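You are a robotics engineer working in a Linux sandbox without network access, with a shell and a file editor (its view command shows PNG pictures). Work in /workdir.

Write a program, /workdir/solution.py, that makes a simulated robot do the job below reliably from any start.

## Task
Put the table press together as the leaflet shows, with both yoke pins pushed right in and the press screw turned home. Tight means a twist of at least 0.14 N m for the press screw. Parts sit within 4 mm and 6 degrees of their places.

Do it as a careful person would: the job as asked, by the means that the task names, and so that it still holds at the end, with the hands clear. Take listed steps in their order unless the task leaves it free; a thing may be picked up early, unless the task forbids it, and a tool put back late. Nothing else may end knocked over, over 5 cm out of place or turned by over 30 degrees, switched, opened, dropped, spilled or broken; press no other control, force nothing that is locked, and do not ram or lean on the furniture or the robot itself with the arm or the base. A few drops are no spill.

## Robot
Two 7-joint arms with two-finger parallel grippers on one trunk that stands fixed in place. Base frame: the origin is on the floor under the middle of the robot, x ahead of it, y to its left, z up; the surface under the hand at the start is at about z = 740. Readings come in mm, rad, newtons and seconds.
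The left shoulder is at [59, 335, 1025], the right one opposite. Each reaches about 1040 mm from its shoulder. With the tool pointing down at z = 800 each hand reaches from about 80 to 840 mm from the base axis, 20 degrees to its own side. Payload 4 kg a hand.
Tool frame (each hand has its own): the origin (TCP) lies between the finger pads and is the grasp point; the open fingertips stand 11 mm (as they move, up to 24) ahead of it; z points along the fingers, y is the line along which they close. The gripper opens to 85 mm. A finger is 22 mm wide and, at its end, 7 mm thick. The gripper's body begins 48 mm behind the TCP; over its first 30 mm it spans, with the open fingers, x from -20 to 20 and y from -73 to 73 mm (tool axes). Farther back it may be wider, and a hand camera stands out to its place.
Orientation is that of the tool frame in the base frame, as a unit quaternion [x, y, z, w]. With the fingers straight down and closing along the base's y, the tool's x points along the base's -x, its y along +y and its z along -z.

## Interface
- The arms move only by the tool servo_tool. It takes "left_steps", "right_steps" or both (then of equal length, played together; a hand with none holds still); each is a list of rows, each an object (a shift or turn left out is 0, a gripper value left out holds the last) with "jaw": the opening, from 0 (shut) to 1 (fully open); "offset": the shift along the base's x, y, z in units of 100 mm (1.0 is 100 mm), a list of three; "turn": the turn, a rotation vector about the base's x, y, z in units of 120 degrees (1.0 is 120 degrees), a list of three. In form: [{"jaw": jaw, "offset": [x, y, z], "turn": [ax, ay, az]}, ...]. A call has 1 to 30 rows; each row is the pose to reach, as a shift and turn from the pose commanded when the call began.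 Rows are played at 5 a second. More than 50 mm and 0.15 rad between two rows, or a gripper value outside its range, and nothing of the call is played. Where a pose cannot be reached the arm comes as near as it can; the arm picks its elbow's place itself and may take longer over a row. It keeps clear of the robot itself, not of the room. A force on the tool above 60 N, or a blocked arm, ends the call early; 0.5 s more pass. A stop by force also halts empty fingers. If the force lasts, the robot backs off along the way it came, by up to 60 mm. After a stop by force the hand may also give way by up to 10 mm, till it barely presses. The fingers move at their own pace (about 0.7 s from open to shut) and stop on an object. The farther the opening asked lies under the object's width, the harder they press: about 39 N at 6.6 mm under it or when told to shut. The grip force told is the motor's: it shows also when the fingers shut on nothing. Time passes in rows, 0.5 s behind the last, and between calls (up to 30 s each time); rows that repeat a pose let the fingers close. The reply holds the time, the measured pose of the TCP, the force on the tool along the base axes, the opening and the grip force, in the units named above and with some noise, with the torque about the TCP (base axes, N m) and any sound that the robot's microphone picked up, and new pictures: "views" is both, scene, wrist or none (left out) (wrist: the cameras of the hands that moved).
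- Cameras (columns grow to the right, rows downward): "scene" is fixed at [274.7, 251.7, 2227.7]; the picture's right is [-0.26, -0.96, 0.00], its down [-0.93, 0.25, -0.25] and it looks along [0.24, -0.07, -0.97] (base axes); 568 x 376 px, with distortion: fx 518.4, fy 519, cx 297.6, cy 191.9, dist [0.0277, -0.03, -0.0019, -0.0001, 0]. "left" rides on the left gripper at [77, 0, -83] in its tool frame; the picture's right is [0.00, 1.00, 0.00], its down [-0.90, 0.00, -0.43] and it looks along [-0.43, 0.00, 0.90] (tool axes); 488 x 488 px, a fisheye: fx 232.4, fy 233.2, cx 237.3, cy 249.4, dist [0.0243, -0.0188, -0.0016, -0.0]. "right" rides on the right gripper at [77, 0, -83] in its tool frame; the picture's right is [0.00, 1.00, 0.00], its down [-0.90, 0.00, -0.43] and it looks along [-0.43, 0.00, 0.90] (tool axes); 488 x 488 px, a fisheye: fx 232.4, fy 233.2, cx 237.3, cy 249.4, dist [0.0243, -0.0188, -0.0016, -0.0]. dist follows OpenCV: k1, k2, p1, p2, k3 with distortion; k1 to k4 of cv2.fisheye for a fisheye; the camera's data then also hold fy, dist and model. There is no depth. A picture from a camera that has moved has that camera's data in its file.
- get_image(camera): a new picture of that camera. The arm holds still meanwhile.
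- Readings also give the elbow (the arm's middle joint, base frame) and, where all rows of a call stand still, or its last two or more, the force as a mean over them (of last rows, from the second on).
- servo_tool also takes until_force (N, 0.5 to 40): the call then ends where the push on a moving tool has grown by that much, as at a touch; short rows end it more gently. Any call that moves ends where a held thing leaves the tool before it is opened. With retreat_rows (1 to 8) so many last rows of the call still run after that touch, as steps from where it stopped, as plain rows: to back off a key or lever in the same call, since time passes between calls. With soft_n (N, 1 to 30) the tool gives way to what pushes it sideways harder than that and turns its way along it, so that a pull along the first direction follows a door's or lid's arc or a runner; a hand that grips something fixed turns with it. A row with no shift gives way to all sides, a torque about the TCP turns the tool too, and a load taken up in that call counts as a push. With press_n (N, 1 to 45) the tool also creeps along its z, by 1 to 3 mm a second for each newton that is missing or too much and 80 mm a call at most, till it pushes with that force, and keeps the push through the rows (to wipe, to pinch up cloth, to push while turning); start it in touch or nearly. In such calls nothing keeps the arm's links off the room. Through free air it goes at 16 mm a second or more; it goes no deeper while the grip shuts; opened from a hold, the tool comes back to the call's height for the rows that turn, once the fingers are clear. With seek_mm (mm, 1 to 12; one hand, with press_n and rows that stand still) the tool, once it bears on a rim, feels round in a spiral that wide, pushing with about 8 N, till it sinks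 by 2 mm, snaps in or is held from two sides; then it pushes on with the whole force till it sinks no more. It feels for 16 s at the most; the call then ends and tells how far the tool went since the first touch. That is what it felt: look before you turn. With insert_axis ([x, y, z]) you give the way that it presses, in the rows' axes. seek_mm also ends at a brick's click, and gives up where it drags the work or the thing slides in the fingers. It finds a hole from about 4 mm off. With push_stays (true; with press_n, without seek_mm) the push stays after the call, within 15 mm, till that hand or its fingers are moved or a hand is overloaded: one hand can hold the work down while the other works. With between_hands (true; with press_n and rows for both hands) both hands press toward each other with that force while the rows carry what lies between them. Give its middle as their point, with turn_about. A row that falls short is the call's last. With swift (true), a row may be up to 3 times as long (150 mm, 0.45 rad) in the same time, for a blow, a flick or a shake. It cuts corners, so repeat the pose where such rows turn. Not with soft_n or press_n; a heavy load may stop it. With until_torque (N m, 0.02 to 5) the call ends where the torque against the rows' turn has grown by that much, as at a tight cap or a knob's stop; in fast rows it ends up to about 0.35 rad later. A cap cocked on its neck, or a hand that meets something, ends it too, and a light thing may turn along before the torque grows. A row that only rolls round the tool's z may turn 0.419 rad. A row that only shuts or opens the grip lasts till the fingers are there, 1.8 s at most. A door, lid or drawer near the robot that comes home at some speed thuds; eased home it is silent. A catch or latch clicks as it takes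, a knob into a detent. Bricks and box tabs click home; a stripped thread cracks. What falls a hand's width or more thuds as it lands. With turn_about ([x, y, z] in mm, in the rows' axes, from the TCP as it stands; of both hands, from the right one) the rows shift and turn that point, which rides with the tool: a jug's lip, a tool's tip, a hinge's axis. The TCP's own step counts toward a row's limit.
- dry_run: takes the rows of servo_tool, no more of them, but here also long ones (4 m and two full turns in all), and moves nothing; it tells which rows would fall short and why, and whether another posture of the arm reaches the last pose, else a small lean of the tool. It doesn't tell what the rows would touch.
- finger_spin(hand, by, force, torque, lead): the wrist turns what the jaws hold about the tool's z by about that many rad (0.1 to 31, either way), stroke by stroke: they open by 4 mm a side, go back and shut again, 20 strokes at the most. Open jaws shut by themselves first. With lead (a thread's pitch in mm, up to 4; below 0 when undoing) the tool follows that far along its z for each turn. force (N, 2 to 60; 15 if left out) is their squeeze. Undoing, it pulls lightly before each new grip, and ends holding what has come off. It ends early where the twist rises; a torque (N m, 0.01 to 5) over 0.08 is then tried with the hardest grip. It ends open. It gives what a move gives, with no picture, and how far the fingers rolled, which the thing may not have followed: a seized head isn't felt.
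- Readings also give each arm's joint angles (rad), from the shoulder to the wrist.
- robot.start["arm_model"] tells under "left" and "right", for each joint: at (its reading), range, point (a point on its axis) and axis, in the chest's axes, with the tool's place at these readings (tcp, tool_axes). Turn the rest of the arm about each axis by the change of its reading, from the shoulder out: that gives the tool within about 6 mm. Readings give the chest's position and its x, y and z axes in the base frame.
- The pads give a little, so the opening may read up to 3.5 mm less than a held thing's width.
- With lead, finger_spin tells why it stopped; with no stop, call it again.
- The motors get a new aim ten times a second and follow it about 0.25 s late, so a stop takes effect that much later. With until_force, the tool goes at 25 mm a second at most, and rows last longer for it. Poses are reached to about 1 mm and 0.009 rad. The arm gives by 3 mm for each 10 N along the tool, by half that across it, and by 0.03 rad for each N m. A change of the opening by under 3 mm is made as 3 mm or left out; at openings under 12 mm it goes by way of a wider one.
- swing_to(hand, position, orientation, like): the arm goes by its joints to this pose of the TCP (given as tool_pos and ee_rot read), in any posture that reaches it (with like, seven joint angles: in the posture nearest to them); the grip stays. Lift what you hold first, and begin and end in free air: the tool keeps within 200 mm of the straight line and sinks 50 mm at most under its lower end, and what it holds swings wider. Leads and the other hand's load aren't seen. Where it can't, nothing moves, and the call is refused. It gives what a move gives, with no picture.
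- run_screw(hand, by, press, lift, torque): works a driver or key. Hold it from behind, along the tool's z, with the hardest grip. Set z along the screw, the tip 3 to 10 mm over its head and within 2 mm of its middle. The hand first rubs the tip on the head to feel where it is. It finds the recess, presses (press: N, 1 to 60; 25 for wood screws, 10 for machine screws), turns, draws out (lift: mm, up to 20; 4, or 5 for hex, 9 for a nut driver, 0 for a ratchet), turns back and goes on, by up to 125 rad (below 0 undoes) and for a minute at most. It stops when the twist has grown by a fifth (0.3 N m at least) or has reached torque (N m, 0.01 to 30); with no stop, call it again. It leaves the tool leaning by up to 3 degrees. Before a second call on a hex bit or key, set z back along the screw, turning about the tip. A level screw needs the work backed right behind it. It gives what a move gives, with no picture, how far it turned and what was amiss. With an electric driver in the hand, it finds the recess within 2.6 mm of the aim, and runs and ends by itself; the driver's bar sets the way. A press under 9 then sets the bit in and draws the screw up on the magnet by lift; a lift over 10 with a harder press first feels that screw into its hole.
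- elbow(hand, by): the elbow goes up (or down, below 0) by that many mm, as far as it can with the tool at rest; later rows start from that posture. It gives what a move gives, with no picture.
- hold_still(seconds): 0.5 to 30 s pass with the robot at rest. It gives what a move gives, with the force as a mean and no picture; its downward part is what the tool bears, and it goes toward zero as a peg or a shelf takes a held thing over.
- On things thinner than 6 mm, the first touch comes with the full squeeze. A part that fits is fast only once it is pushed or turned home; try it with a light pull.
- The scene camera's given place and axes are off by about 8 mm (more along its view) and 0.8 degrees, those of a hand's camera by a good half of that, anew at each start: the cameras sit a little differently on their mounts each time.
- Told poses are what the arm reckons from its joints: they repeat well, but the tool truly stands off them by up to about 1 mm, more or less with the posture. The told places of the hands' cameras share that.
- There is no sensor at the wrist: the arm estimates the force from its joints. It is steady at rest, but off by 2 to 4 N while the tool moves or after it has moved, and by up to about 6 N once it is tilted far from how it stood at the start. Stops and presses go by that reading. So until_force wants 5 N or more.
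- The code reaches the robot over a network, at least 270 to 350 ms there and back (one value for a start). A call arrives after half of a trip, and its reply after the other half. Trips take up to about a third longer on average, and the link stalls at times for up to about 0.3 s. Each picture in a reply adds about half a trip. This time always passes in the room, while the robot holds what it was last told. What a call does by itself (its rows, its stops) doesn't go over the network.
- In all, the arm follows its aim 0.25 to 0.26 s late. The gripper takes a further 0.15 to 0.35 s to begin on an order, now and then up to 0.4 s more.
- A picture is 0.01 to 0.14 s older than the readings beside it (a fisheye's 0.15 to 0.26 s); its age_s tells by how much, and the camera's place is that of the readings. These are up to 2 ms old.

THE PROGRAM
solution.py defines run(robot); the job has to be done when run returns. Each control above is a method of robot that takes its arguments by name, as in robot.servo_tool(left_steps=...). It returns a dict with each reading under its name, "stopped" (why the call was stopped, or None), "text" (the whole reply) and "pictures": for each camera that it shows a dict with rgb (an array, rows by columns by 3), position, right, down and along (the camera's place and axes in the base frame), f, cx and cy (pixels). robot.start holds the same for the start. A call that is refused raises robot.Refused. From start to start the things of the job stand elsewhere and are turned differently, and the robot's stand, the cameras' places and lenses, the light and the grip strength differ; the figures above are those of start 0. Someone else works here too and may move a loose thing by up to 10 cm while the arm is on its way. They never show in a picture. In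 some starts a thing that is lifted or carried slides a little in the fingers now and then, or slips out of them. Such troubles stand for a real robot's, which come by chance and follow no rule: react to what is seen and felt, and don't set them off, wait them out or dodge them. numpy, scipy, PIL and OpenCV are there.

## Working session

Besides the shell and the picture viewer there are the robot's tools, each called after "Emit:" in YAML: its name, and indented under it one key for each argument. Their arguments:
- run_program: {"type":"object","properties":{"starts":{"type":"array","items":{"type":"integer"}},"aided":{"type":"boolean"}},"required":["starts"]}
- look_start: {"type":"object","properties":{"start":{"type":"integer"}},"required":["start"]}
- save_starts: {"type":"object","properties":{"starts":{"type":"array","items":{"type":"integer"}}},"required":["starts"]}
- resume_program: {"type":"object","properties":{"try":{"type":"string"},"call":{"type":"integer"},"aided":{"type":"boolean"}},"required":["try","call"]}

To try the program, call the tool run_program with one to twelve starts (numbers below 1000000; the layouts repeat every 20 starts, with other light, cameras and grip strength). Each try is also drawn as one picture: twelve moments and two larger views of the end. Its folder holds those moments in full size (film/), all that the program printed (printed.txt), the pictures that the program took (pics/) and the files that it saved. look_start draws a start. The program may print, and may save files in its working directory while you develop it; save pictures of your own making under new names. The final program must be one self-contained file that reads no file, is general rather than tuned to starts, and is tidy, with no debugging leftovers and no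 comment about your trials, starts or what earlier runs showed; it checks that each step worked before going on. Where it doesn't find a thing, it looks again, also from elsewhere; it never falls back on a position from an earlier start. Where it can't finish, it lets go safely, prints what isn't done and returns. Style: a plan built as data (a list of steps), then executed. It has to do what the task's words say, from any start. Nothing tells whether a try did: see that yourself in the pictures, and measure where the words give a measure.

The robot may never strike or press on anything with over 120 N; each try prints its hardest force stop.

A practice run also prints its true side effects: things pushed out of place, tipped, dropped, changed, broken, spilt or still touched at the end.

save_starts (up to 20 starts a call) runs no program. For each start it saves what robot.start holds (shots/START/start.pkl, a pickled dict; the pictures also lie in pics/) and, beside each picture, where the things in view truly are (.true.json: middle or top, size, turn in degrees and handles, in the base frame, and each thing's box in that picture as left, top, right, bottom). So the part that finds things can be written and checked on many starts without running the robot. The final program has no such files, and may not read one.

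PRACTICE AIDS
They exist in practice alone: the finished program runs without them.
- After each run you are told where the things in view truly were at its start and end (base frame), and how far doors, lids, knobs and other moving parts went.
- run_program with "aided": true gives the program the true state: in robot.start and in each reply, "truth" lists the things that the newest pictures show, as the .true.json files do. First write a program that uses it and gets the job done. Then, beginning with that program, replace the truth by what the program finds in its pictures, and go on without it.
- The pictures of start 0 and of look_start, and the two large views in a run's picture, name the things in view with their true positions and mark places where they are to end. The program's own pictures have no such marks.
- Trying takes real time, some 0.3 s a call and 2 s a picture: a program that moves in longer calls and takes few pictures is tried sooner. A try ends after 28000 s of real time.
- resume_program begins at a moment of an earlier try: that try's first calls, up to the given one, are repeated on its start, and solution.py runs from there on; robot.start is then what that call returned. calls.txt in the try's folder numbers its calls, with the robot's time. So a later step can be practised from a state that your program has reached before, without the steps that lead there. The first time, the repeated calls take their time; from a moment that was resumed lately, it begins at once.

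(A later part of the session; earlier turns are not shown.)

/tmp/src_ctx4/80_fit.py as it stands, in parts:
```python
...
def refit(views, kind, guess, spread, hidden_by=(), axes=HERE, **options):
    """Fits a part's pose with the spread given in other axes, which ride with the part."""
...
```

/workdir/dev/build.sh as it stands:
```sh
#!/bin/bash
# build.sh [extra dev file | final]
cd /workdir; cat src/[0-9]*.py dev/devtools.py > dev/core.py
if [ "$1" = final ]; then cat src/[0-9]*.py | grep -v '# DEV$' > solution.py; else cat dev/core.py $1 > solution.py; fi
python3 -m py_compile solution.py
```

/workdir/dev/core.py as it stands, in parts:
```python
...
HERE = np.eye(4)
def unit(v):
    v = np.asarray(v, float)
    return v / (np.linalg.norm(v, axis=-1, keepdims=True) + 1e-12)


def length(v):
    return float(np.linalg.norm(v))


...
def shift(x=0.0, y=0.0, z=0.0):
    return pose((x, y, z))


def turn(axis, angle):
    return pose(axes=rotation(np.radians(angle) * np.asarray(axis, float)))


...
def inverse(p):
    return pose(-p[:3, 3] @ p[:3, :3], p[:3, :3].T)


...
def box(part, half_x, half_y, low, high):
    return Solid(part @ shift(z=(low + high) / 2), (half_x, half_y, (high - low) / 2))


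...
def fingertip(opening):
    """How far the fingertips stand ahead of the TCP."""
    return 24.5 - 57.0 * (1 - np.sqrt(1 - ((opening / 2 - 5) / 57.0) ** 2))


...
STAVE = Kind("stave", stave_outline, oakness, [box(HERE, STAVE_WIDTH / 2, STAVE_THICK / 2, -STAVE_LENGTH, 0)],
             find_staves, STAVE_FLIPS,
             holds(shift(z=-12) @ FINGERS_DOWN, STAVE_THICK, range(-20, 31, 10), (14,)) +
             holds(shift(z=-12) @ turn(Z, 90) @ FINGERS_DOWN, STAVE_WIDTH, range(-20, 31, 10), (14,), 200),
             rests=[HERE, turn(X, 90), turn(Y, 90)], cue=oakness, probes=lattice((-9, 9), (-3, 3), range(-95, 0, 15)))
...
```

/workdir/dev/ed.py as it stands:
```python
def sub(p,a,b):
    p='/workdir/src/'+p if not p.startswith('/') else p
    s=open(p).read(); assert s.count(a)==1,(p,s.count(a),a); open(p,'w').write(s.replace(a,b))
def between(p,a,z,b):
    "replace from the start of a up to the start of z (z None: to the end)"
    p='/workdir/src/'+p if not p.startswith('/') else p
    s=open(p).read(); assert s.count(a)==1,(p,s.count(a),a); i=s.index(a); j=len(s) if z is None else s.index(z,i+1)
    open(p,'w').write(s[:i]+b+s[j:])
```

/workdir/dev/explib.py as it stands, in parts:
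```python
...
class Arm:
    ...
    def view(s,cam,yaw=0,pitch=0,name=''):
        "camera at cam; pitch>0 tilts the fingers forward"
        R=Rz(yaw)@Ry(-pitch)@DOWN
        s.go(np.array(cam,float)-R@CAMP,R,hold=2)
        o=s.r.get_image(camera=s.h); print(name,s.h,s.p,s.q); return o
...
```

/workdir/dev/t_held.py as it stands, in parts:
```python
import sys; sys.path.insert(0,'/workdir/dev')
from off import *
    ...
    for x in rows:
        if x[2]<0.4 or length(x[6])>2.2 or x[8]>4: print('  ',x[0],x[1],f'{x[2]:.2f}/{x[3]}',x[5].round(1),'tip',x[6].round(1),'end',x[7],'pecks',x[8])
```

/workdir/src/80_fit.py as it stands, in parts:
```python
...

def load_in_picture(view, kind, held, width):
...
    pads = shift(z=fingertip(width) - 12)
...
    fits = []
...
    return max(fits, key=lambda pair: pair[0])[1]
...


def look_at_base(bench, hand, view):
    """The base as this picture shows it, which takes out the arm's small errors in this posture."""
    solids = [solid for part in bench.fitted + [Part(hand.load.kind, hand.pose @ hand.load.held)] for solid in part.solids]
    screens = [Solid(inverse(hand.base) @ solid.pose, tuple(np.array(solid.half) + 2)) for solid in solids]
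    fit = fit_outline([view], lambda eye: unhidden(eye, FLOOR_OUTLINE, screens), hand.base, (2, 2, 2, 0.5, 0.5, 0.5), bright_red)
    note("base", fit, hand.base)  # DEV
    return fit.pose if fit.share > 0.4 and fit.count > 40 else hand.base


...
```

```bash
cd /workdir && python3 - <<'E'
import sys; sys.path.insert(0,'/workdir/dev')
from ed import *
between('80_fit.py','def load_in_picture','def look_at_base','''def load_in_picture(view, kind, held, width):
    """How a part sits in the fingers; it may have slid down or swivelled in them."""
    pads = shift(z=fingertip(width) - 12)
    down = unit(-view.tool[2, :3] * (1, 0, 1))
    shade = [box(HERE, 20, 20, -60, 6)] if kind is STAVE else []
    fits = []
    for slide, swivel in itertools.product((0, 4, 8), (0, -5, 5, -10, 10)):
        axes = shift(*slide * down) @ pads @ turn(Y, swivel)
        fit = refit([view], kind, axes @ inverse(pads) @ held, SPREAD[0], shade, axes, carried=True, reaches=(6, 4, 2.5, 1.5))
        fits.append((fit.weight * (0.55 if fits else 1), fit))
    return max(fits, key=lambda pair: pair[0])[1]
SPREAD = [(1, 0.3, 1, 0.3, 2, 0.4)]


''')
sub('/workdir/dev/t_held.py','if x[2]<0.45 or length(x[4])>3 or length(x[5])>2.5 or x[8]>4:','if x[2]<0.4 or length(x[6])>2.2 or x[8]>4:')
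sub('/workdir/dev/t_held.py',"print('  ',x[0],x[1],f'{x[2]:.2f}/{x[3]}',x[4].round(1),x[5].round(1),'tip'","print('  ',x[0],x[1],f'{x[2]:.2f}/{x[3]}',x[5].round(1),'tip'")
E
dev/build.sh; export OMP_NUM_THREADS=1; python3 dev/t_held.py 020
```

```text
stave 137 crisp pct [0.11 0.46 0.68 0.89] count [ 3. 21.] t 0.2962474822998047
 old err sd 0.7373773396471978 new err sd 1.297884698269583 mean -0.20701237862018373 dz -0.48277504681951267 1.9986266476421235
   44 24 0.89/25 [-0.   0.5  0. ] tip [-2.1 -0.1 -1.4] end [1.49 0.66 1.53] pecks 6
   44 33 0.68/19 [ 0.1  0.5 -0. ] tip [-0.5  0.  -0. ] end [nan nan nan] pecks 19
   44 34 0.66/19 [-0.   1.   0.1] tip [0.1 0.1 2.4] end [-1.59 -0.63  2.41] pecks 6
   44 46 0.61/17 [-0.   1.3 -0. ] tip [-2.1 -0.  -0.1] end [1.09 0.92 3.49] pecks 19
   44 47 0.63/18 [-0.   1.1  0. ] tip [-1.9 -0.2 -0.1] end [-0.39  0.64  3.  ] pecks 6
   46 33 0.60/18 [-0.2 -1.3  0.1] tip [ 2.5 -0.6 -8. ] end [0.39 0.43 0.2 ] pecks 1
   46 39 0.55/17 [ 0.  -1.7 -0.1] tip [ 2.5 -0.1 -1. ] end [-1.51 -0.61  0.79] pecks 3
   47 53 0.11/4 [-0.2  4.7  0.1] tip [-7.  -0.5 -3.7] end [-0.07  0.84  0.1 ] pecks 1
   48 18 0.57/19 [-0.2  0.4  0.1] tip [-0.7 -0.5 -0. ] end [-0.42  2.79 21.3 ] pecks 19
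   48 19 0.11/3 [ -0. -10.   0.] tip [14.9 -0.1  1.3] end [-4.13 -1.3  -0.8 ] pecks 16
   48 22 0.57/20 [-0.1  0.2  0. ] tip [-2.   0.  -5.3] end [ 2.83 -0.54  1.68] pecks 8
   48 37 0.41/15 [0.1 1.2 0. ] tip [-1.9  0.1 -0.1] end [ 0.46 -1.88  3.  ] pecks 8
   48 43 0.47/17 [-0.3  3.7  0.1] tip [-6.  -0.8 -0.1] end [-0.19  0.01 -4.4 ] pecks 1
   48 46 0.70/22 [-0.   1.4 -0. ] tip [-2.4 -0.  -0.1] end [1.63 0.2  2.9 ] pecks 8
   48 49 0.44/16 [ 0.1 -0.5 -0.1] tip [ 0.8  0.3 -8. ] end [0.79 0.44 2.7 ] pecks 6
   48 52 0.67/21 [ 0.  -1.1 -0. ] tip [ 2.6 -0.1 -7.4] end [-0.22 -0.12 -0.54] pecks 1
   49 21 0.89/25 [-0.1  2.1  0. ] tip [-4.1 -0.1 -0.9] end [nan nan nan] pecks 19
   49 22 0.96/27 [-0.2 -1.4  0. ] tip [ 0.6 -0.3 -0.9] end [nan nan nan] pecks 37
   50 51 0.25/7 [ 0.1  0.4 -0.1] tip [1.1 0.  0.9] end [-2.08  0.12  1.59] pecks 6
   51 21 0.77/25 [ 0.1 -1.8 -0.1] tip [ 2.9  0.  -4.4] end [-0.55 -0.52 -0.04] pecks 3
   51 24 0.78/26 [ 0.  -2.4 -0.1] tip [ 3.1  0.2 -8.1] end [-0.77  0.46 -0.2 ] pecks 1
   51 30 0.77/23 [-0.1  0.   0.1] tip [ 0.9 -0.1  1.2] end [-2.1   0.44 -1.32] pecks 6
   51 42 0.72/23 [ 0.2 -2.4 -0. ] tip [ 4.2  0.5 -7.9] end [-1.86 -0.09 -0.2 ] pecks 2
   51 52 0.62/19 [ 0.2  1.  -0.1] tip [-2.6  0.2  0.7] end [ 1.9  -0.58  3.13] pecks 13
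   51 53 0.46/15 [ 0.2  1.6 -0.1] tip [-3.9  0.3  0.6] end [ 2.28  0.93 -0.  ] pecks 30
   55 39 0.66/21 [-0.  -3.1 -0. ] tip [ 4.2 -0.  -8.1] end [-0.64 -0.13  0.15] pecks 1
   58 33 0.23/12 [ 0.1 -0.2 -0. ] tip [0.4 0.2 0. ] end [ 0.58 -0.07  0.21] pecks 1
   58 42 0.32/9 [ 0.  -0.9 -0. ] tip [1.5 0.1 0.1] end [-0.46  0.2  -0.1 ] pecks 1
   58 45 0.74/24 [-0.1 -2.2 -0. ] tip [ 2.3 -0.5 -8.2] end [ 0.16 -0.3  -0.11] pecks 1
   60 39 0.89/25 [-0.2 -0.4  0.1] tip [ 2.7 -0.1  1.5] end [-2.7  -0.95 -1.78] pecks 10
   60 42 0.92/26 [ 0.2  0.2 -0.1] tip [-0.1  0.3 -0.1] end [-0.74 -0.45  0.05] pecks 5
   60 48 0.64/20 [-0.2 -2.1  0.1] tip [ 3.6 -0.5  0.1] end [-1.67 -0.69 -0.3 ] pecks 5
   63 30 0.38/11 [ 0.1  2.  -0. ] tip [-3.3  0.3 -0.1] end [ 0.52 -0.07  0.2 ] pecks 1
   63 42 0.52/22 [ 0.1  0.8 -0.1] tip [ 0.2  0.  -3.5] end [-0.02  0.31 -0.19] pecks 1
hoop 7 crisp pct [0.61 0.63 0.66 0.72] count [69. 74.] t 0.4274556636810303
pressing plate 7 crisp pct [0.61 0.67 0.76 0.83] count [46. 62.] t 0.4083108901977539
yoke 7 crisp pct [0.67 0.69 0.77 0.9 ] count [48. 53.] t 0.4179654121398926
pin 13 crisp pct [0.36 0.39 0.63 0.7 ] count [25. 37.] t 0.35115981101989746
   44 70 0.67/41 [ 0.  -1.5 -0. ] tip [ 1.2  0.  -1.9] end [-0.01  0.25  1.31] pecks 1
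   46 63 0.68/40 [-0.2 -1.2 -0.1] tip [ 1.4  0.  -2.1] end [ 0.33 -0.09  2.06] pecks 1
   48 71 0.44/35 [-0.2  0.3 -0.1] tip [ 0.6  0.1 -1. ] end [  0.53   4.36 -24.67] pecks 19
   48 72 0.37/25 [-0.2  9.2  0. ] tip [-0.6  0.3  0.9] end [13.75  4.2  -2.04] pecks 29
   63 67 0.36/26 [ 0.1 -2.   0. ] tip [ 0.7 -0.  -0.9] end [-0.41 -0.1   0.48] pecks 1
press screw 5 crisp pct [0.49 0.54 0.62 0.66] count [37. 51.] t 0.38867688179016113
   46 72 0.62/50 [7.  2.3 0.1] tip [-1.2  3.7 -0.1] end [ 0.16  0.5  -4.03] pecks 1
   48 78 0.64/51 [ 6.6 -0.1  0. ] tip [0.2 5.6 0.2] end [-0.74 -0.25 -3.77] pecks 7
   55 88 0.68/69 [ 2.2 -0.8 -0.5] tip [-0.1  4.2 -3. ] end [ 0.45 -0.52 -4.01] pecks 1
   58 79 0.61/59 [10.  -0.3 -0. ] tip [ 0.7 10.1  0.3] end [ 0.39 -0.36 -4.41] pecks 1
```

```bash
cd /workdir && wc -l src/* && cat src/10_geometry.py src/20_chain.py src/25_solids.py
```

```text
  119 src/10_geometry.py
   65 src/20_chain.py
   97 src/25_solids.py
  383 src/30_vision.py
  233 src/40_hand.py
   90 src/50_base.py
  406 src/60_parts.py
   76 src/65_stray.py
  148 src/70_bench.py
  289 src/80_fit.py
   72 src/85_screw.py
   81 src/90_plan.py
 2059 total
"""Puts the table press together: staves, hoop, plate, yoke, pins and screw.

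Lengths are in mm and angles in degrees unless a name says otherwise.
A pose is a 4 x 4 matrix in the robot's base frame.
"""
import functools
import itertools
from dataclasses import dataclass, field, replace
from typing import Callable

import cv2
import numpy as np
from scipy.ndimage import map_coordinates
from scipy.optimize import least_squares, linear_sum_assignment
from scipy.spatial.transform import Rotation


class Failed(Exception):
    """A step did not work."""


class Slipped(Failed):
    """The part has left the fingers."""


# ---------------------------------------------------------------- geometry

X, Y, Z = np.eye(3)
HERE = np.eye(4)


def unit(v):
    v = np.asarray(v, float)
    return v / (np.linalg.norm(v, axis=-1, keepdims=True) + 1e-12)


def length(v):
    return float(np.linalg.norm(v))


def wrap(angle, period=360.0):
    return (angle + period / 2) % period - period / 2


def rotation(rotvec):
    return cv2.Rodrigues(np.asarray(rotvec, float))[0]


def rotvec(matrix):
    return Rotation.from_matrix(matrix).as_rotvec()


def pose(position=(0, 0, 0), axes=None):
    result = np.eye(4)
    result[:3, 3] = position
    if axes is not None:
        result[:3, :3] = axes
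    return result


def shift(x=0.0, y=0.0, z=0.0):
    return pose((x, y, z))


def turn(axis, angle):
    return pose(axes=rotation(np.radians(angle) * np.asarray(axis, float)))


def flat(x, y, z, yaw=0.0):
    """An upright pose."""
    return shift(x, y, z) @ turn(Z, yaw)


def frame(position, x_hint, z_axis):
    """The pose with this z axis, and with its x axis as near the hint as can be."""
    z_axis = unit(z_axis)
    y_axis = unit(np.cross(z_axis, x_hint))
    return pose(position, np.column_stack([np.cross(y_axis, z_axis), y_axis, z_axis]))


def inverse(p):
    return pose(-p[:3, 3] @ p[:3, :3], p[:3, :3].T)


def apply(p, points):
    return np.asarray(points, float) @ p[:3, :3].T + p[:3, 3]


def nudged(p, step):
    """The pose shifted by step[:3] and turned by step[3:], both in its own axes."""
    return p @ pose(step[:3], rotation(np.radians(step[3:])))


def gap(a, b):
    """Distance and angle between two poses."""
    return length(a[:3, 3] - b[:3, 3]), np.degrees(length(rotvec(a[:3, :3].T @ b[:3, :3])))


def heading(v):
    return float(np.degrees(np.arctan2(v[1], v[0])))


def angle_between(a, b):
    return float(np.degrees(np.arccos(np.clip(unit(a) @ unit(b), -1, 1))))


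FINGERS_DOWN = turn(Y, 180)


def tool_pose(position, yaw=0.0, lean=(0.0, 0.0)):
    """Fingers down, camera looking toward yaw, then the fingertips leant toward lean (x, y)."""
    return shift(*position) @ turn(np.array([lean[1], -lean[0], 0.0]), 1) @ turn(Z, yaw) @ FINGERS_DOWN


def yaw_and_lean(p):
    """The inverse of tool_pose."""
    lean = unit(p[:2, 2]) * angle_between(p[:3, 2], -Z)
    upright = turn(np.array([lean[1], -lean[0], 0.0]), -1) @ p
    return heading(-upright[:3, 0]), lean


# ---------------------------------------------------------------- the arms

WRIST_BEHIND_TCP = 309.5
EASY_REACH = (300.0, 712.0)


class Chain:
    """One arm's kinematics, to foresee which moves it can make."""

    def __init__(self, start, name):
        model = start["arm_model"][name]
        chest = pose(start["chest position"], np.array(start["chest axes"]).T)
        self.zero = np.array(model["at"])
        self.low, self.high = np.array(model["range"]).T
        self.points = apply(chest, model["point"])
        self.axes = unit(np.array(model["axis"]) @ chest[:3, :3].T)
        self.tool = chest @ frame(model["tcp"], model["tool_axes"][0], model["tool_axes"][2])
        self.shoulder = np.array([*self.points[0][:2], self.points[1][2]])

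    def forward(self, joints):
        """The tool's pose, and each joint's point and axis."""
        axes, origin = np.eye(3), np.zeros(3)
        points, directions = np.empty((7, 3)), np.empty((7, 3))
        for i in range(7):
            points[i] = axes @ self.points[i] + origin
            directions[i] = axes @ self.axes[i]
            axes = axes @ rotation(self.axes[i] * (joints[i] - self.zero[i]))
            origin = points[i] - axes @ self.points[i]
        return pose(origin, axes) @ self.tool, points, directions

    def follow(self, joints, poses):
        """The joint angles along a row of near poses; None if the arm cannot follow."""
        joints, track = np.array(joints, float), []
        for goal in poses:
            for _ in range(8):
                tool, points, axes = self.forward(joints)
                error = np.r_[(goal[:3, 3] - tool[:3, 3]) / 300, rotvec(goal[:3, :3] @ tool[:3, :3].T)]
                if length(error) < 0.004:
                    break
                jacobian = np.vstack([np.cross(axes, tool[:3, 3] - points).T / 300, axes.T])
                joints = joints + jacobian.T @ np.linalg.solve(jacobian @ jacobian.T + 1e-3 * np.eye(6), error)
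            else:
                return None
            track.append(joints)
        return np.array(track)

    def room(self, joints):
        """How far, in rad, the joints stay from their ends."""
        return float(np.minimum(joints - self.low, self.high - joints).min())

    def strain(self, tool):
        """By how many mm a pose lies outside the arm's easy reach."""
        wrist = tool[:3, 3] - WRIST_BEHIND_TCP * tool[:3, 2]
        distance = length(wrist - self.shoulder)
        return max(0.0, distance - EASY_REACH[1], EASY_REACH[0] - distance)

    def swivel(self, joints):
        """The elbow's angle from straight up, about the line from shoulder to wrist."""
        points = self.forward(joints)[1]
        line = unit(points[5] - self.shoulder)
        up = unit(Z - line * line[2])
        elbow = points[3] - self.shoulder
        return float(np.degrees(np.arctan2(np.cross(up, elbow) @ line, up @ elbow)))


# ---------------------------------------------------------------- keeping clear of things

TABLE = 740.0


@dataclass
class Solid:
    """A box, or a cylinder about its z axis."""
    pose: np.ndarray
    half: tuple
    round: bool = False

    def distance(self, points):
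        local = np.abs(apply(inverse(self.pose), points))
        beyond = local - self.half
        if self.round:
            beyond = np.column_stack([np.hypot(local[:, 0], local[:, 1]) - self.half[0], beyond[:, 2]])
        return np.linalg.norm(beyond.clip(0), axis=1) + np.minimum(beyond.max(1), 0)

    def entry(self, eye, points):
        """At what share of the way from the eye to each point the solid begins; infinite where it is missed."""
        way = (points - eye) @ self.pose[:3, :3]
        eye, way = apply(inverse(self.pose), eye), np.where(np.abs(way) < 1e-9, 1e-9, way)
        middle, half = -eye / way, self.half / np.abs(way)
        if self.round:
            square = (way[:, :2] ** 2).sum(1, keepdims=True)
            middle[:, :2] = -way[:, :2] @ eye[:2, None] / square
            half[:, :2] = np.sqrt((middle[:, :1] ** 2 - (eye[:2] @ eye[:2] - self.half[0] ** 2) / square).clip(0))
        enter, leave = (middle - half).max(1), (middle + half).min(1)
        return np.where((enter < leave) & (leave > 0), enter, np.inf)

    def bounds(self):
        reach = np.abs(self.pose[:3, :3]) @ self.half
        return np.array([self.pose[:3, 3] - reach, self.pose[:3, 3] + reach])

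    def moved(self, p):
        return Solid(p @ self.pose, self.half, self.round)

    def grown(self, margin):
        return Solid(self.pose, tuple(np.add(self.half, margin)), self.round)

    def points(self):
        """Points on its edges."""
        if self.round:
            ring = self.half[0] * np.array([(np.cos(a), np.sin(a)) for a in np.radians(np.arange(0, 360, 20))])
        else:
            corners = np.array([(1, 1), (1, -1), (-1, -1), (-1, 1), (1, 1)]) * self.half[:2]
            ring = np.vstack([np.linspace(a, b, int(length(b - a) / 15) + 1, endpoint=False)
                              for a, b in zip(corners, corners[1:])])
        heights = np.linspace(-self.half[2], self.half[2], int(self.half[2] / 8) + 2)
        return apply(self.pose, [(*xy, z) for xy in ring for z in heights])


def box(part, half_x, half_y, low, high):
    return Solid(part @ shift(z=(low + high) / 2), (half_x, half_y, (high - low) / 2))


def cylinder(part, radius, low, high):
    return Solid(part @ shift(z=(low + high) / 2), (radius, radius, (high - low) / 2), True)


def fingertip(opening):
    """How far the fingertips stand ahead of the TCP."""
    return 24.5 - 57.0 * (1 - np.sqrt(1 - ((opening / 2 - 5) / 57.0) ** 2))


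@functools.cache
def hand_points(opening):
    """Points on the outside of the gripper, its camera and the wrist, in the tool frame."""
    half, tip = opening / 2, fingertip(opening)
    profile = np.array([(19, 0, -48), (19, 14, -52), (19, half + 3, tip - 46), (11, half, tip - 38), (11, half, tip),
                        (11, half + 8, tip), (11, half + 8, tip - 34), (14, half + 14, tip - 42),
                        (14, half + 32, tip - 44), (14, 65 + opening / 8, -68 - 0.3 * opening), (19, 44, -100)])
    line = np.vstack([np.linspace(a, b, int(length(b - a) / 5) + 2) for a, b in zip(profile, profile[1:])])
    points = [line * (x, y, 1) for x in (-1, -0.5, 0, 0.5, 1) for y in (-1, 1)]
    points += [[(40 * np.cos(a), 40 * np.sin(a), z)] for a in np.arange(0, 6.28, 0.3) for z in range(-330, -100, 12)]
    for low, high in (((62, -17, -122), (104, 17, -86)), ((38, -48, -173), (80, 48, -149)), ((-58, -17, -126), (-35, 17, -86))):
        points.append(list(itertools.product(*(np.linspace(a, b, int((b - a) / 10) + 2) for a, b in zip(low, high)))))
    return np.vstack(points)


def clearance(points, solids, enough=30.0):
    """The least distance of some points from these solids, as far as it is under enough."""
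    least = enough
    if solids:
        lows, highs = np.array([solid.bounds for solid in solids]).transpose(1, 0, 2) + [[[-enough]], [[enough]]]
        points = points[points[:, 2] < highs[:, 2].max()]
        near = (highs > points.min(0, initial=np.inf)).all(1) & (lows < points.max(0, initial=-np.inf)).all(1)
        for k in np.flatnonzero(near):
            least = solids[k].distance(points[((points > lows[k]) & (points < highs[k])).all(1)]).min(initial=least)
    return float(least)


TABLE_TOP = box(flat(600, 100, TABLE), 2000, 2000, -200, 0)
```

```bash
cd /workdir && cat src/30_vision.py
```

```text
# ---------------------------------------------------------------- pictures

def finger_boxes(opening):
    """The gripper as boxes (low corner, high corner) in the tool frame."""
    half, tip = opening / 2, fingertip(opening)
    side = [((-11, half, tip - 38), (11, half + 7.5, tip)),
            ((-9, half, tip - 38), (9, half + 14, tip - 14)),
            ((-19, half + 1, -85), (19, half + 34, tip - 37)),
            ((-19, max(7, half - 12), -85), (19, 63 + opening / 8, tip - 50))]
    mirrored = [((lo[0], -hi[1], lo[2]), (hi[0], -lo[1], hi[2])) for lo, hi in side]
    return np.array(side + mirrored + [((-20, -44, -150), (20, 44, -46))], float)


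def rays_hit_boxes(eye, points, boxes):
    """For each point, whether a box stands between it and the eye."""
    way = (points - eye)[:, None, :]
    way = np.where(np.abs(way) < 1e-9, 1e-9, way)
    a, b = (boxes[:, 0] - eye) / way, (boxes[:, 1] - eye) / way
    enter, leave = np.minimum(a, b).max(-1), np.maximum(a, b).min(-1)
    return ((enter < leave) & (enter < 1) & (leave > 0)).any(-1)


def unhidden(eye, outline, solids):
    """The points of an outline that none of these solids hides from the eye."""
    for solid in solids:
        outline = outline[solid.entry(eye, outline[:, :3]) >= 1]
    return outline


class View:
    """A picture of a hand camera, with the pose of the tool that carried it."""

    def __init__(self, picture, tool, opening, mount):
        self.rgb = np.asarray(picture["rgb"], np.float32)
        self.smooth = cv2.GaussianBlur(self.rgb, (0, 0), 0.8)
        self.tool, self.opening, self.mount = tool, opening, mount
        self.told = inverse(tool) @ frame(picture["position"], picture["right"], picture["along"])
        self.focal = np.array([picture["f"], picture.get("fy", picture["f"])])
        self.centre = np.array([picture["cx"], picture["cy"]])
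        self.bend = np.asarray(picture["dist"], float)
        self.middle = (np.array(self.rgb.shape[1::-1]) - 1) / 2

    def camera(self, offset=None):
        """The camera's pose, with its mount's offset (mm and degrees) put right."""
        return self.tool @ nudged(self.told, self.mount.offset if offset is None else offset)

    @property
    def eye(self):
        return self.camera()[:3, 3]

    def pixels(self, local):
        """Where points given in the camera's own axes appear."""
        radius = np.hypot(local[..., 0], local[..., 1]) + 1e-9
        angle = np.arctan2(radius, local[..., 2])
        bent = angle * np.polyval([*self.bend[3::-1], 1.0], angle * angle)
        return local[..., :2] * (bent / radius)[..., None] * self.focal + self.centre

    def project(self, points):
        return self.pixels(apply(inverse(self.camera()), points))

    def shows(self, points, margin=1.5):
        """Which points lie in the picture and not behind the gripper."""
        points = np.asarray(points, float)
        row, to_tool = points.reshape(-1, 3), inverse(self.tool)
        boxes = finger_boxes(self.opening) + margin * np.array([[-1], [1]])
        hidden = rays_hit_boxes(apply(to_tool, self.eye), apply(to_tool, row), boxes)
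        uv = self.project(row)
        inside = (np.abs(uv - self.middle) < self.middle - 4).all(-1)
        inside &= np.linalg.norm((uv - self.centre) / self.focal, axis=-1) < 1.07
        return (inside & ~hidden).reshape(points.shape[:-1])

    def sight(self, solids, lookalikes):
        """For each pixel, how far the camera sees up to these solids; zero on the gripper and on lookalikes."""
        height, width = self.rgb.shape[:2]
        bent = (np.mgrid[0:width:2, 0:height:2].T.reshape(-1, 2) + 0.5 - self.centre) / self.focal
        angles = np.linspace(0, 1.6, 200)
        angle = np.interp(np.linalg.norm(bent, axis=1), angles * np.polyval([*self.bend[3::-1], 1.0], angles ** 2), angles)
        far = apply(self.camera(), 1000 * np.column_stack([unit(bent) * np.sin(angle)[:, None], np.cos(angle)]))
        share, eye = self.shows(far, margin=3).astype(float), self.eye
        for solid in solids:
            share = np.minimum(share, solid.entry(eye, far))
        for solid in lookalikes:
            share[solid.entry(eye, far) < 1] = 0
        return 1000 * share.reshape(height // 2, width // 2).repeat(2, 0).repeat(2, 1).astype(np.float32)

    def colours(self, uv):
        """The white-balanced colours at these pixels."""
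        row = uv.reshape(-1, 2)
        planes = [map_coordinates(self.rgb[..., c], row.T[::-1], order=3, mode="nearest", prefilter=False)
                  for c in range(3)]
        return np.stack(planes, -1).reshape(*uv.shape[:-1], 3) * self.mount.balance

    def chart(self, grid):
        """The picture laid onto a grid of points, and where it really shows them."""
        uv = self.project(grid).astype(np.float32)
        coarse = self.shows(grid[::3, ::3], margin=3).astype(np.float32)
        seen = cv2.resize(coarse, grid.shape[1::-1]) > 0.99
        return cv2.remap(self.smooth, uv[..., 0], uv[..., 1], cv2.INTER_LINEAR) * self.mount.balance, seen


@dataclass
class Mount:
    """What is learnt about a hand camera during the job."""
    offset: np.ndarray = field(default_factory=lambda: np.zeros(6))
    balance: np.ndarray = field(default_factory=lambda: np.ones(3, np.float32))


def level_grid(xs, ys, z, step):
    """Points on a level plane; columns follow x and rows follow y."""
    x, y = np.meshgrid(np.arange(xs[0], xs[1], step), np.arange(ys[0], ys[1], step))
    return np.stack([x, y, np.full(x.shape, float(z))], -1)


def grid_around(centre, radius, z, step):
    return level_grid((centre[0] - radius, centre[0] + radius), (centre[1] - radius, centre[1] + radius), z, step)


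def evidence(views, tint, grid, rises=(0.0,)):
    """How much of a tint all pictures show on a grid and at these heights above it."""
    total, count = 0.0, 0.0
    for view, rise in itertools.product(views, rises):
        rgb, seen = view.chart(grid + rise * Z)
        total, count = total + tint(rgb) * seen, count + seen
    return total / (count + 0.3 * len(rises))


def stencil_axes(radius, step, yaw):
    """Along and across coordinates of a square stencil that is turned by yaw."""
    n = int(radius / step)
    y, x = np.mgrid[-n:n + 1, -n:n + 1] * step
    c, s = np.cos(np.radians(yaw)), np.sin(np.radians(yaw))
    return x * c + y * s, y * c - x * s


def contrast_stencil(inside, outside):
    """Mean of the inside less mean of the outside."""
    return inside / inside.sum() - outside / outside.sum()


def filtered(image, stencil):
    return cv2.filter2D(image.astype(np.float32), -1, stencil.astype(np.float32), borderType=cv2.BORDER_CONSTANT)


def peaks(layers, grid, count=1, apart=30.0):
    """Score, point and key of the best places in score maps, which come as pairs of key and map."""
    best, which, keys = np.full(grid.shape[:2], -np.inf), np.zeros(grid.shape[:2], int), []
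    for key, scores in layers:
        which[scores > best] = len(keys)
        best = np.maximum(best, scores)
        keys.append(key)
    found = []
    for _ in range(count):
        at = np.unravel_index(best.argmax(), best.shape)
        found.append((float(best[at]), grid[at], keys[which[at]]))
        best[np.linalg.norm(grid - grid[at], axis=-1) < apart] = -np.inf
    return found


def best_match(image, grid, stencils):
    """Score, point and key of the stencil that suits the image best."""
    return peaks(((key, filtered(image, stencil)) for key, stencil in stencils), grid)[0]


def ramp(value, low, high):
    return np.clip((value - low) / (high - low), 0, 1)


def redness(rgb):
    r, g, b = rgb[..., 0], rgb[..., 1], rgb[..., 2]
    return ramp((r - g) / (r + g + 12), 0.14, 0.22) * ramp((g - b) / (r - g + 1).clip(1), 0.45, 0.25)


def lightness(rgb):
    return np.log((rgb.mean(-1) + 10) / 160)


def greyness(rgb):
    return ramp(np.ptp(rgb, axis=-1) / (rgb.max(-1) + 30), 0.2, 0.1)


def blackness(rgb):
    return ramp(rgb.mean(-1), 125, 65) * ramp((rgb[..., 0] - rgb[..., 2]) / (rgb[..., 0] + 20), 0.18, 0.08)


def woodiness(rgb):
    return ramp((rgb[..., 0] - rgb[..., 2]) / (rgb.max(-1) + 30), 0.04, 0.15)


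def grain(rgb):
    """A chart's edges as complex numbers: their strength, and twice the direction across them."""
    light = lightness(rgb).astype(np.float32)
    slope = (cv2.Sobel(light, -1, 1, 0) + 1j * cv2.Sobel(light, -1, 0, 1)) / 8
    return ramp(np.abs(slope), 0.012, 0.07) * np.exp(2j * np.angle(slope))


def bright_red(rgb):
    return rgb[..., 0] / 100


def edginess(rgb):
    return cv2.GaussianBlur(np.abs(grain(rgb)), (0, 0), 0.8)


def glint(rgb):
    """Grey with much light and dark close together, as on chrome."""
    light = lightness(rgb).astype(np.float32)
    near = np.ones((7, 7), np.uint8)
    return ramp(cv2.dilate(light, near) - cv2.erode(light, near), 0.15, 0.7) * greyness(rgb)


def oakness(rgb):
    r, g, b = rgb[..., 0], rgb[..., 1], rgb[..., 2]
    return ramp((g - b) / (g + b + 14), 0.13, 0.24) * ramp((r - g) / (r + g + 12), 0.5, 0.38) * ramp(r - g, 0, 8)


def greenness(rgb):
    r, g, b = rgb[..., 0], rgb[..., 1], rgb[..., 2]
    return ramp((g - r) / (g + r + 24), 0.02, 0.07) * ramp((g - b) / (g + b + 24), -0.02, 0.01)


# ---------------------------------------------------------------- fitting outlines to pictures
# An outline is an array with a row for each edge point: the point, the edge's direction,
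# and the direction in which the part's own colour lies.

def straight_edge(a, b, inward, spacing=4.0, trim=2.0):
    a, b = np.asarray(a, float), np.asarray(b, float)
    span = length(b - a)
    count = max(1, int((span - 2 * trim) / spacing) + 1)
    along = np.linspace(trim, span - trim, count) if count > 1 else np.array([span / 2])
    direction = (b - a) / span
    return np.hstack([a + along[:, None] * direction, np.tile([*direction, *inward], (count, 1))])


def round_edge(radius, z, angles, inward=-1.0):
    c, s = np.cos(np.radians(angles)), np.sin(np.radians(angles))
    zero = np.zeros_like(c)
    return np.column_stack([radius * c, radius * s, zero + z, -s, c, zero, inward * c, inward * s, zero])


def rectangle_edges(half_x, half_y, z, inward=-1.0, spacing=4.0):
    return np.vstack([straight_edge((s * half_x, -half_y, z), (s * half_x, half_y, z), inward * s * X, spacing)
                      for s in (1, -1)] +
                     [straight_edge((-half_x, s * half_y, z), (half_x, s * half_y, z), inward * s * Y, spacing)
                      for s in (1, -1)])


def moved(p, outline):
    return np.hstack([apply(p, outline[:, :3]), outline[:, 3:6] @ p[:3, :3].T, outline[:, 6:] @ p[:3, :3].T])


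def box_outline(eye, low, high, spacing=(4.0, 4.0, 4.0), rounding=0.0):
    """The edges of a box that stand against the background."""
    corners, edges = np.array([low, high], float), []
    facing = [[eye[k] < low[k], eye[k] > high[k]] for k in range(3)]
    for along in range(3):
        j, k = (along + 1) % 3, (along + 2) % 3
        for side_j, side_k in itertools.product((0, 1), repeat=2):
            if facing[j][side_j] != facing[k][side_k]:
                a, inward, direction = np.zeros(3), np.zeros(3), np.eye(3)[along]
                a[j], a[k] = corners[side_j, j], corners[side_k, k]
                inward[j], inward[k] = 1 - 2 * side_j, 1 - 2 * side_k
                normal = unit(np.cross(direction, eye - a))
                normal *= np.sign(normal @ inward)
                a += rounding * (inward - normal)
                edges.append(straight_edge(a + low[along] * direction, a + high[along] * direction, normal,
                                           spacing[along], 2.0 + rounding / 2))
    return np.vstack(edges)


def cylinder_outline(eye, radius, low, high, ends=(True, True), spacing=3.0):
    """The edges of a cylinder about the z axis that stand against the background."""
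    toward = heading(eye)
    half = np.degrees(np.arccos(min(1.0, radius / max(length(eye[:2]), 1e-6))))
    edges = [np.zeros((0, 9))]
    if half > 5:
        for side in (toward - half, toward + half):
            out = turn(Z, side)[:3, 0]
            edges.append(straight_edge(radius * out + low * Z, radius * out + high * Z, -out, spacing))
    angles = np.arange(0, 360, min(30.0, np.degrees(spacing / radius)))
    near = np.abs(wrap(angles - toward)) < half
    for wanted, z, sign in ((ends[0], low, -1), (ends[1], high, 1)):
        if wanted:
            rim = round_edge(radius, z, angles[~near if (eye[2] - z) * sign > 0 else near])
            rim[:, 8] = -sign
            edges.append(rim)
    return np.vstack(edges)


@dataclass
class Marks:
    """Where a picture shows the points of an outline."""
    points: np.ndarray
    uv: np.ndarray
    normals: np.ndarray
    crispness: np.ndarray
    expected: int

    def misses(self, view, to_camera):
        return ((view.pixels(apply(to_camera, self.points)) - self.uv) * self.normals).sum(-1)


def find_edges(view, part, outline, reach, tint, camera=None):
    """Looks up to reach pixels to both sides of each outline point for the real edge."""
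    outline = outline[view.shows(apply(part, outline[:, :3]))]
    to_camera = inverse(view.camera() if camera is None else camera) @ part
    uv, ahead, inside = (view.pixels(apply(to_camera, outline[:, :3] + 0.1 * step))
                         for step in (0.0, outline[:, 3:6], outline[:, 6:]))
    along = unit(ahead - uv)
    normals = along[:, ::-1] * [-1, 1]
    normals = normals * np.where(((inside - uv) * normals).sum(-1) < 0, -1, 1)[:, None]
    steps = np.arange(-reach - 2, reach + 2.01, 0.25)
    line = uv[:, None] + steps[:, None] * normals[:, None]
    profile = sum(view.colours(line + k * along[:, None]) for k in (-1, 0, 1)) / 3
    light = (profile.clip(0) / 255) ** 1.6
    slope = np.linalg.norm(light[:, 11:-5] - light[:, 5:-11], axis=-1)
    steps = steps[8:-8]
    score = slope * np.exp(-0.5 * (steps / (1.2 * reach)) ** 2)
    contrast = np.linalg.norm(profile[:, 11:-5] - profile[:, 5:-11], axis=-1)
    usable = contrast > 5
    if tint is not None:
        own = tint(profile)
        change = own[:, 16:] - own[:, :-16]
        score, usable = score * np.clip(change, 0, 0.7), usable & (change > 0.08)
    usable[:, 1:-1] &= (slope[:, 1:-1] >= slope[:, :-2]) & (slope[:, 1:-1] >= slope[:, 2:])
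    usable[:, [0, -1]] = False
    found = usable.any(-1)
    rows = np.flatnonzero(found)
    peak = np.where(usable, score, -1).argmax(-1)[found]
    a, b, c = (slope[rows, peak + k] for k in (-1, 0, 1))
    offset = steps[peak] + 0.25 * (a - c) / (2 * (a - 2 * b + c) - 1e-12)
    return Marks(outline[found, :3], uv[found] + offset[:, None] * normals[found], normals[found],
                 ramp(contrast[rows, peak], 6, 22), len(outline))


def robust_solve(misses, spread, start, scale):
    """Gauss-Newton on pixel misses that heeds outliers little, with a prior of this spread about zero."""
    value, spread = np.array(start, float), np.asarray(spread, float)
    free = np.flatnonzero(spread > 0)
    for _ in range(5):
        now = misses(value)
        slopes = np.column_stack([(misses(value + 0.01 * np.eye(len(value))[k]) - now) / 0.01 for k in free])
        weighted = slopes.T / (1 + (now / scale) ** 2)
        prior = 1 / spread[free] ** 2
        value[free] -= np.linalg.solve(weighted @ slopes + np.diag(prior), weighted @ now + prior * value[free])
    return value


@dataclass
class Fit:
    pose: np.ndarray
    share: float        # of the outline's points in view, those that were found in their place
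    count: int          # how many these are
    crisp: float        # the same share, with faint edges counting less

    @property
    def weight(self):
        return self.count * self.crisp ** 2


def fit_outline(views, model, guess, spread, tint=None, reaches=(4, 2.5, 1.5), carried=False):
    """Fits a part's pose to pictures. model(eye) gives its outline as seen from a point in its own frame.

    spread tells how far the guess may be off along and about the part's axes.
    A carried part's pose is given and returned in the frame of the tool that took the pictures.
    """
    step = np.zeros(6)
    holders = [view.tool if carried else np.eye(4) for view in views]
    cameras = [inverse(view.camera()) @ holder for view, holder in zip(views, holders)]
    for reach in reaches:
        parts = [holder @ nudged(guess, step) for holder in holders]
        marks = [find_edges(view, part, model(apply(inverse(part), view.eye)), reach, tint)
                 for view, part in zip(views, parts)]

        def misses(trial):
            part = nudged(guess, trial)
            return np.concatenate([m.misses(v, c @ part) for m, v, c in zip(marks, views, cameras)])

        step = robust_solve(misses, spread, step, reach / 3.5)
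    hits, expected = np.abs(misses(step)) < 0.8, max(1, sum(m.expected for m in marks))
    crispness = np.concatenate([m.crispness for m in marks])
    return Fit(nudged(guess, step), hits.sum() / expected, int(hits.sum()), hits @ crispness / expected)
```

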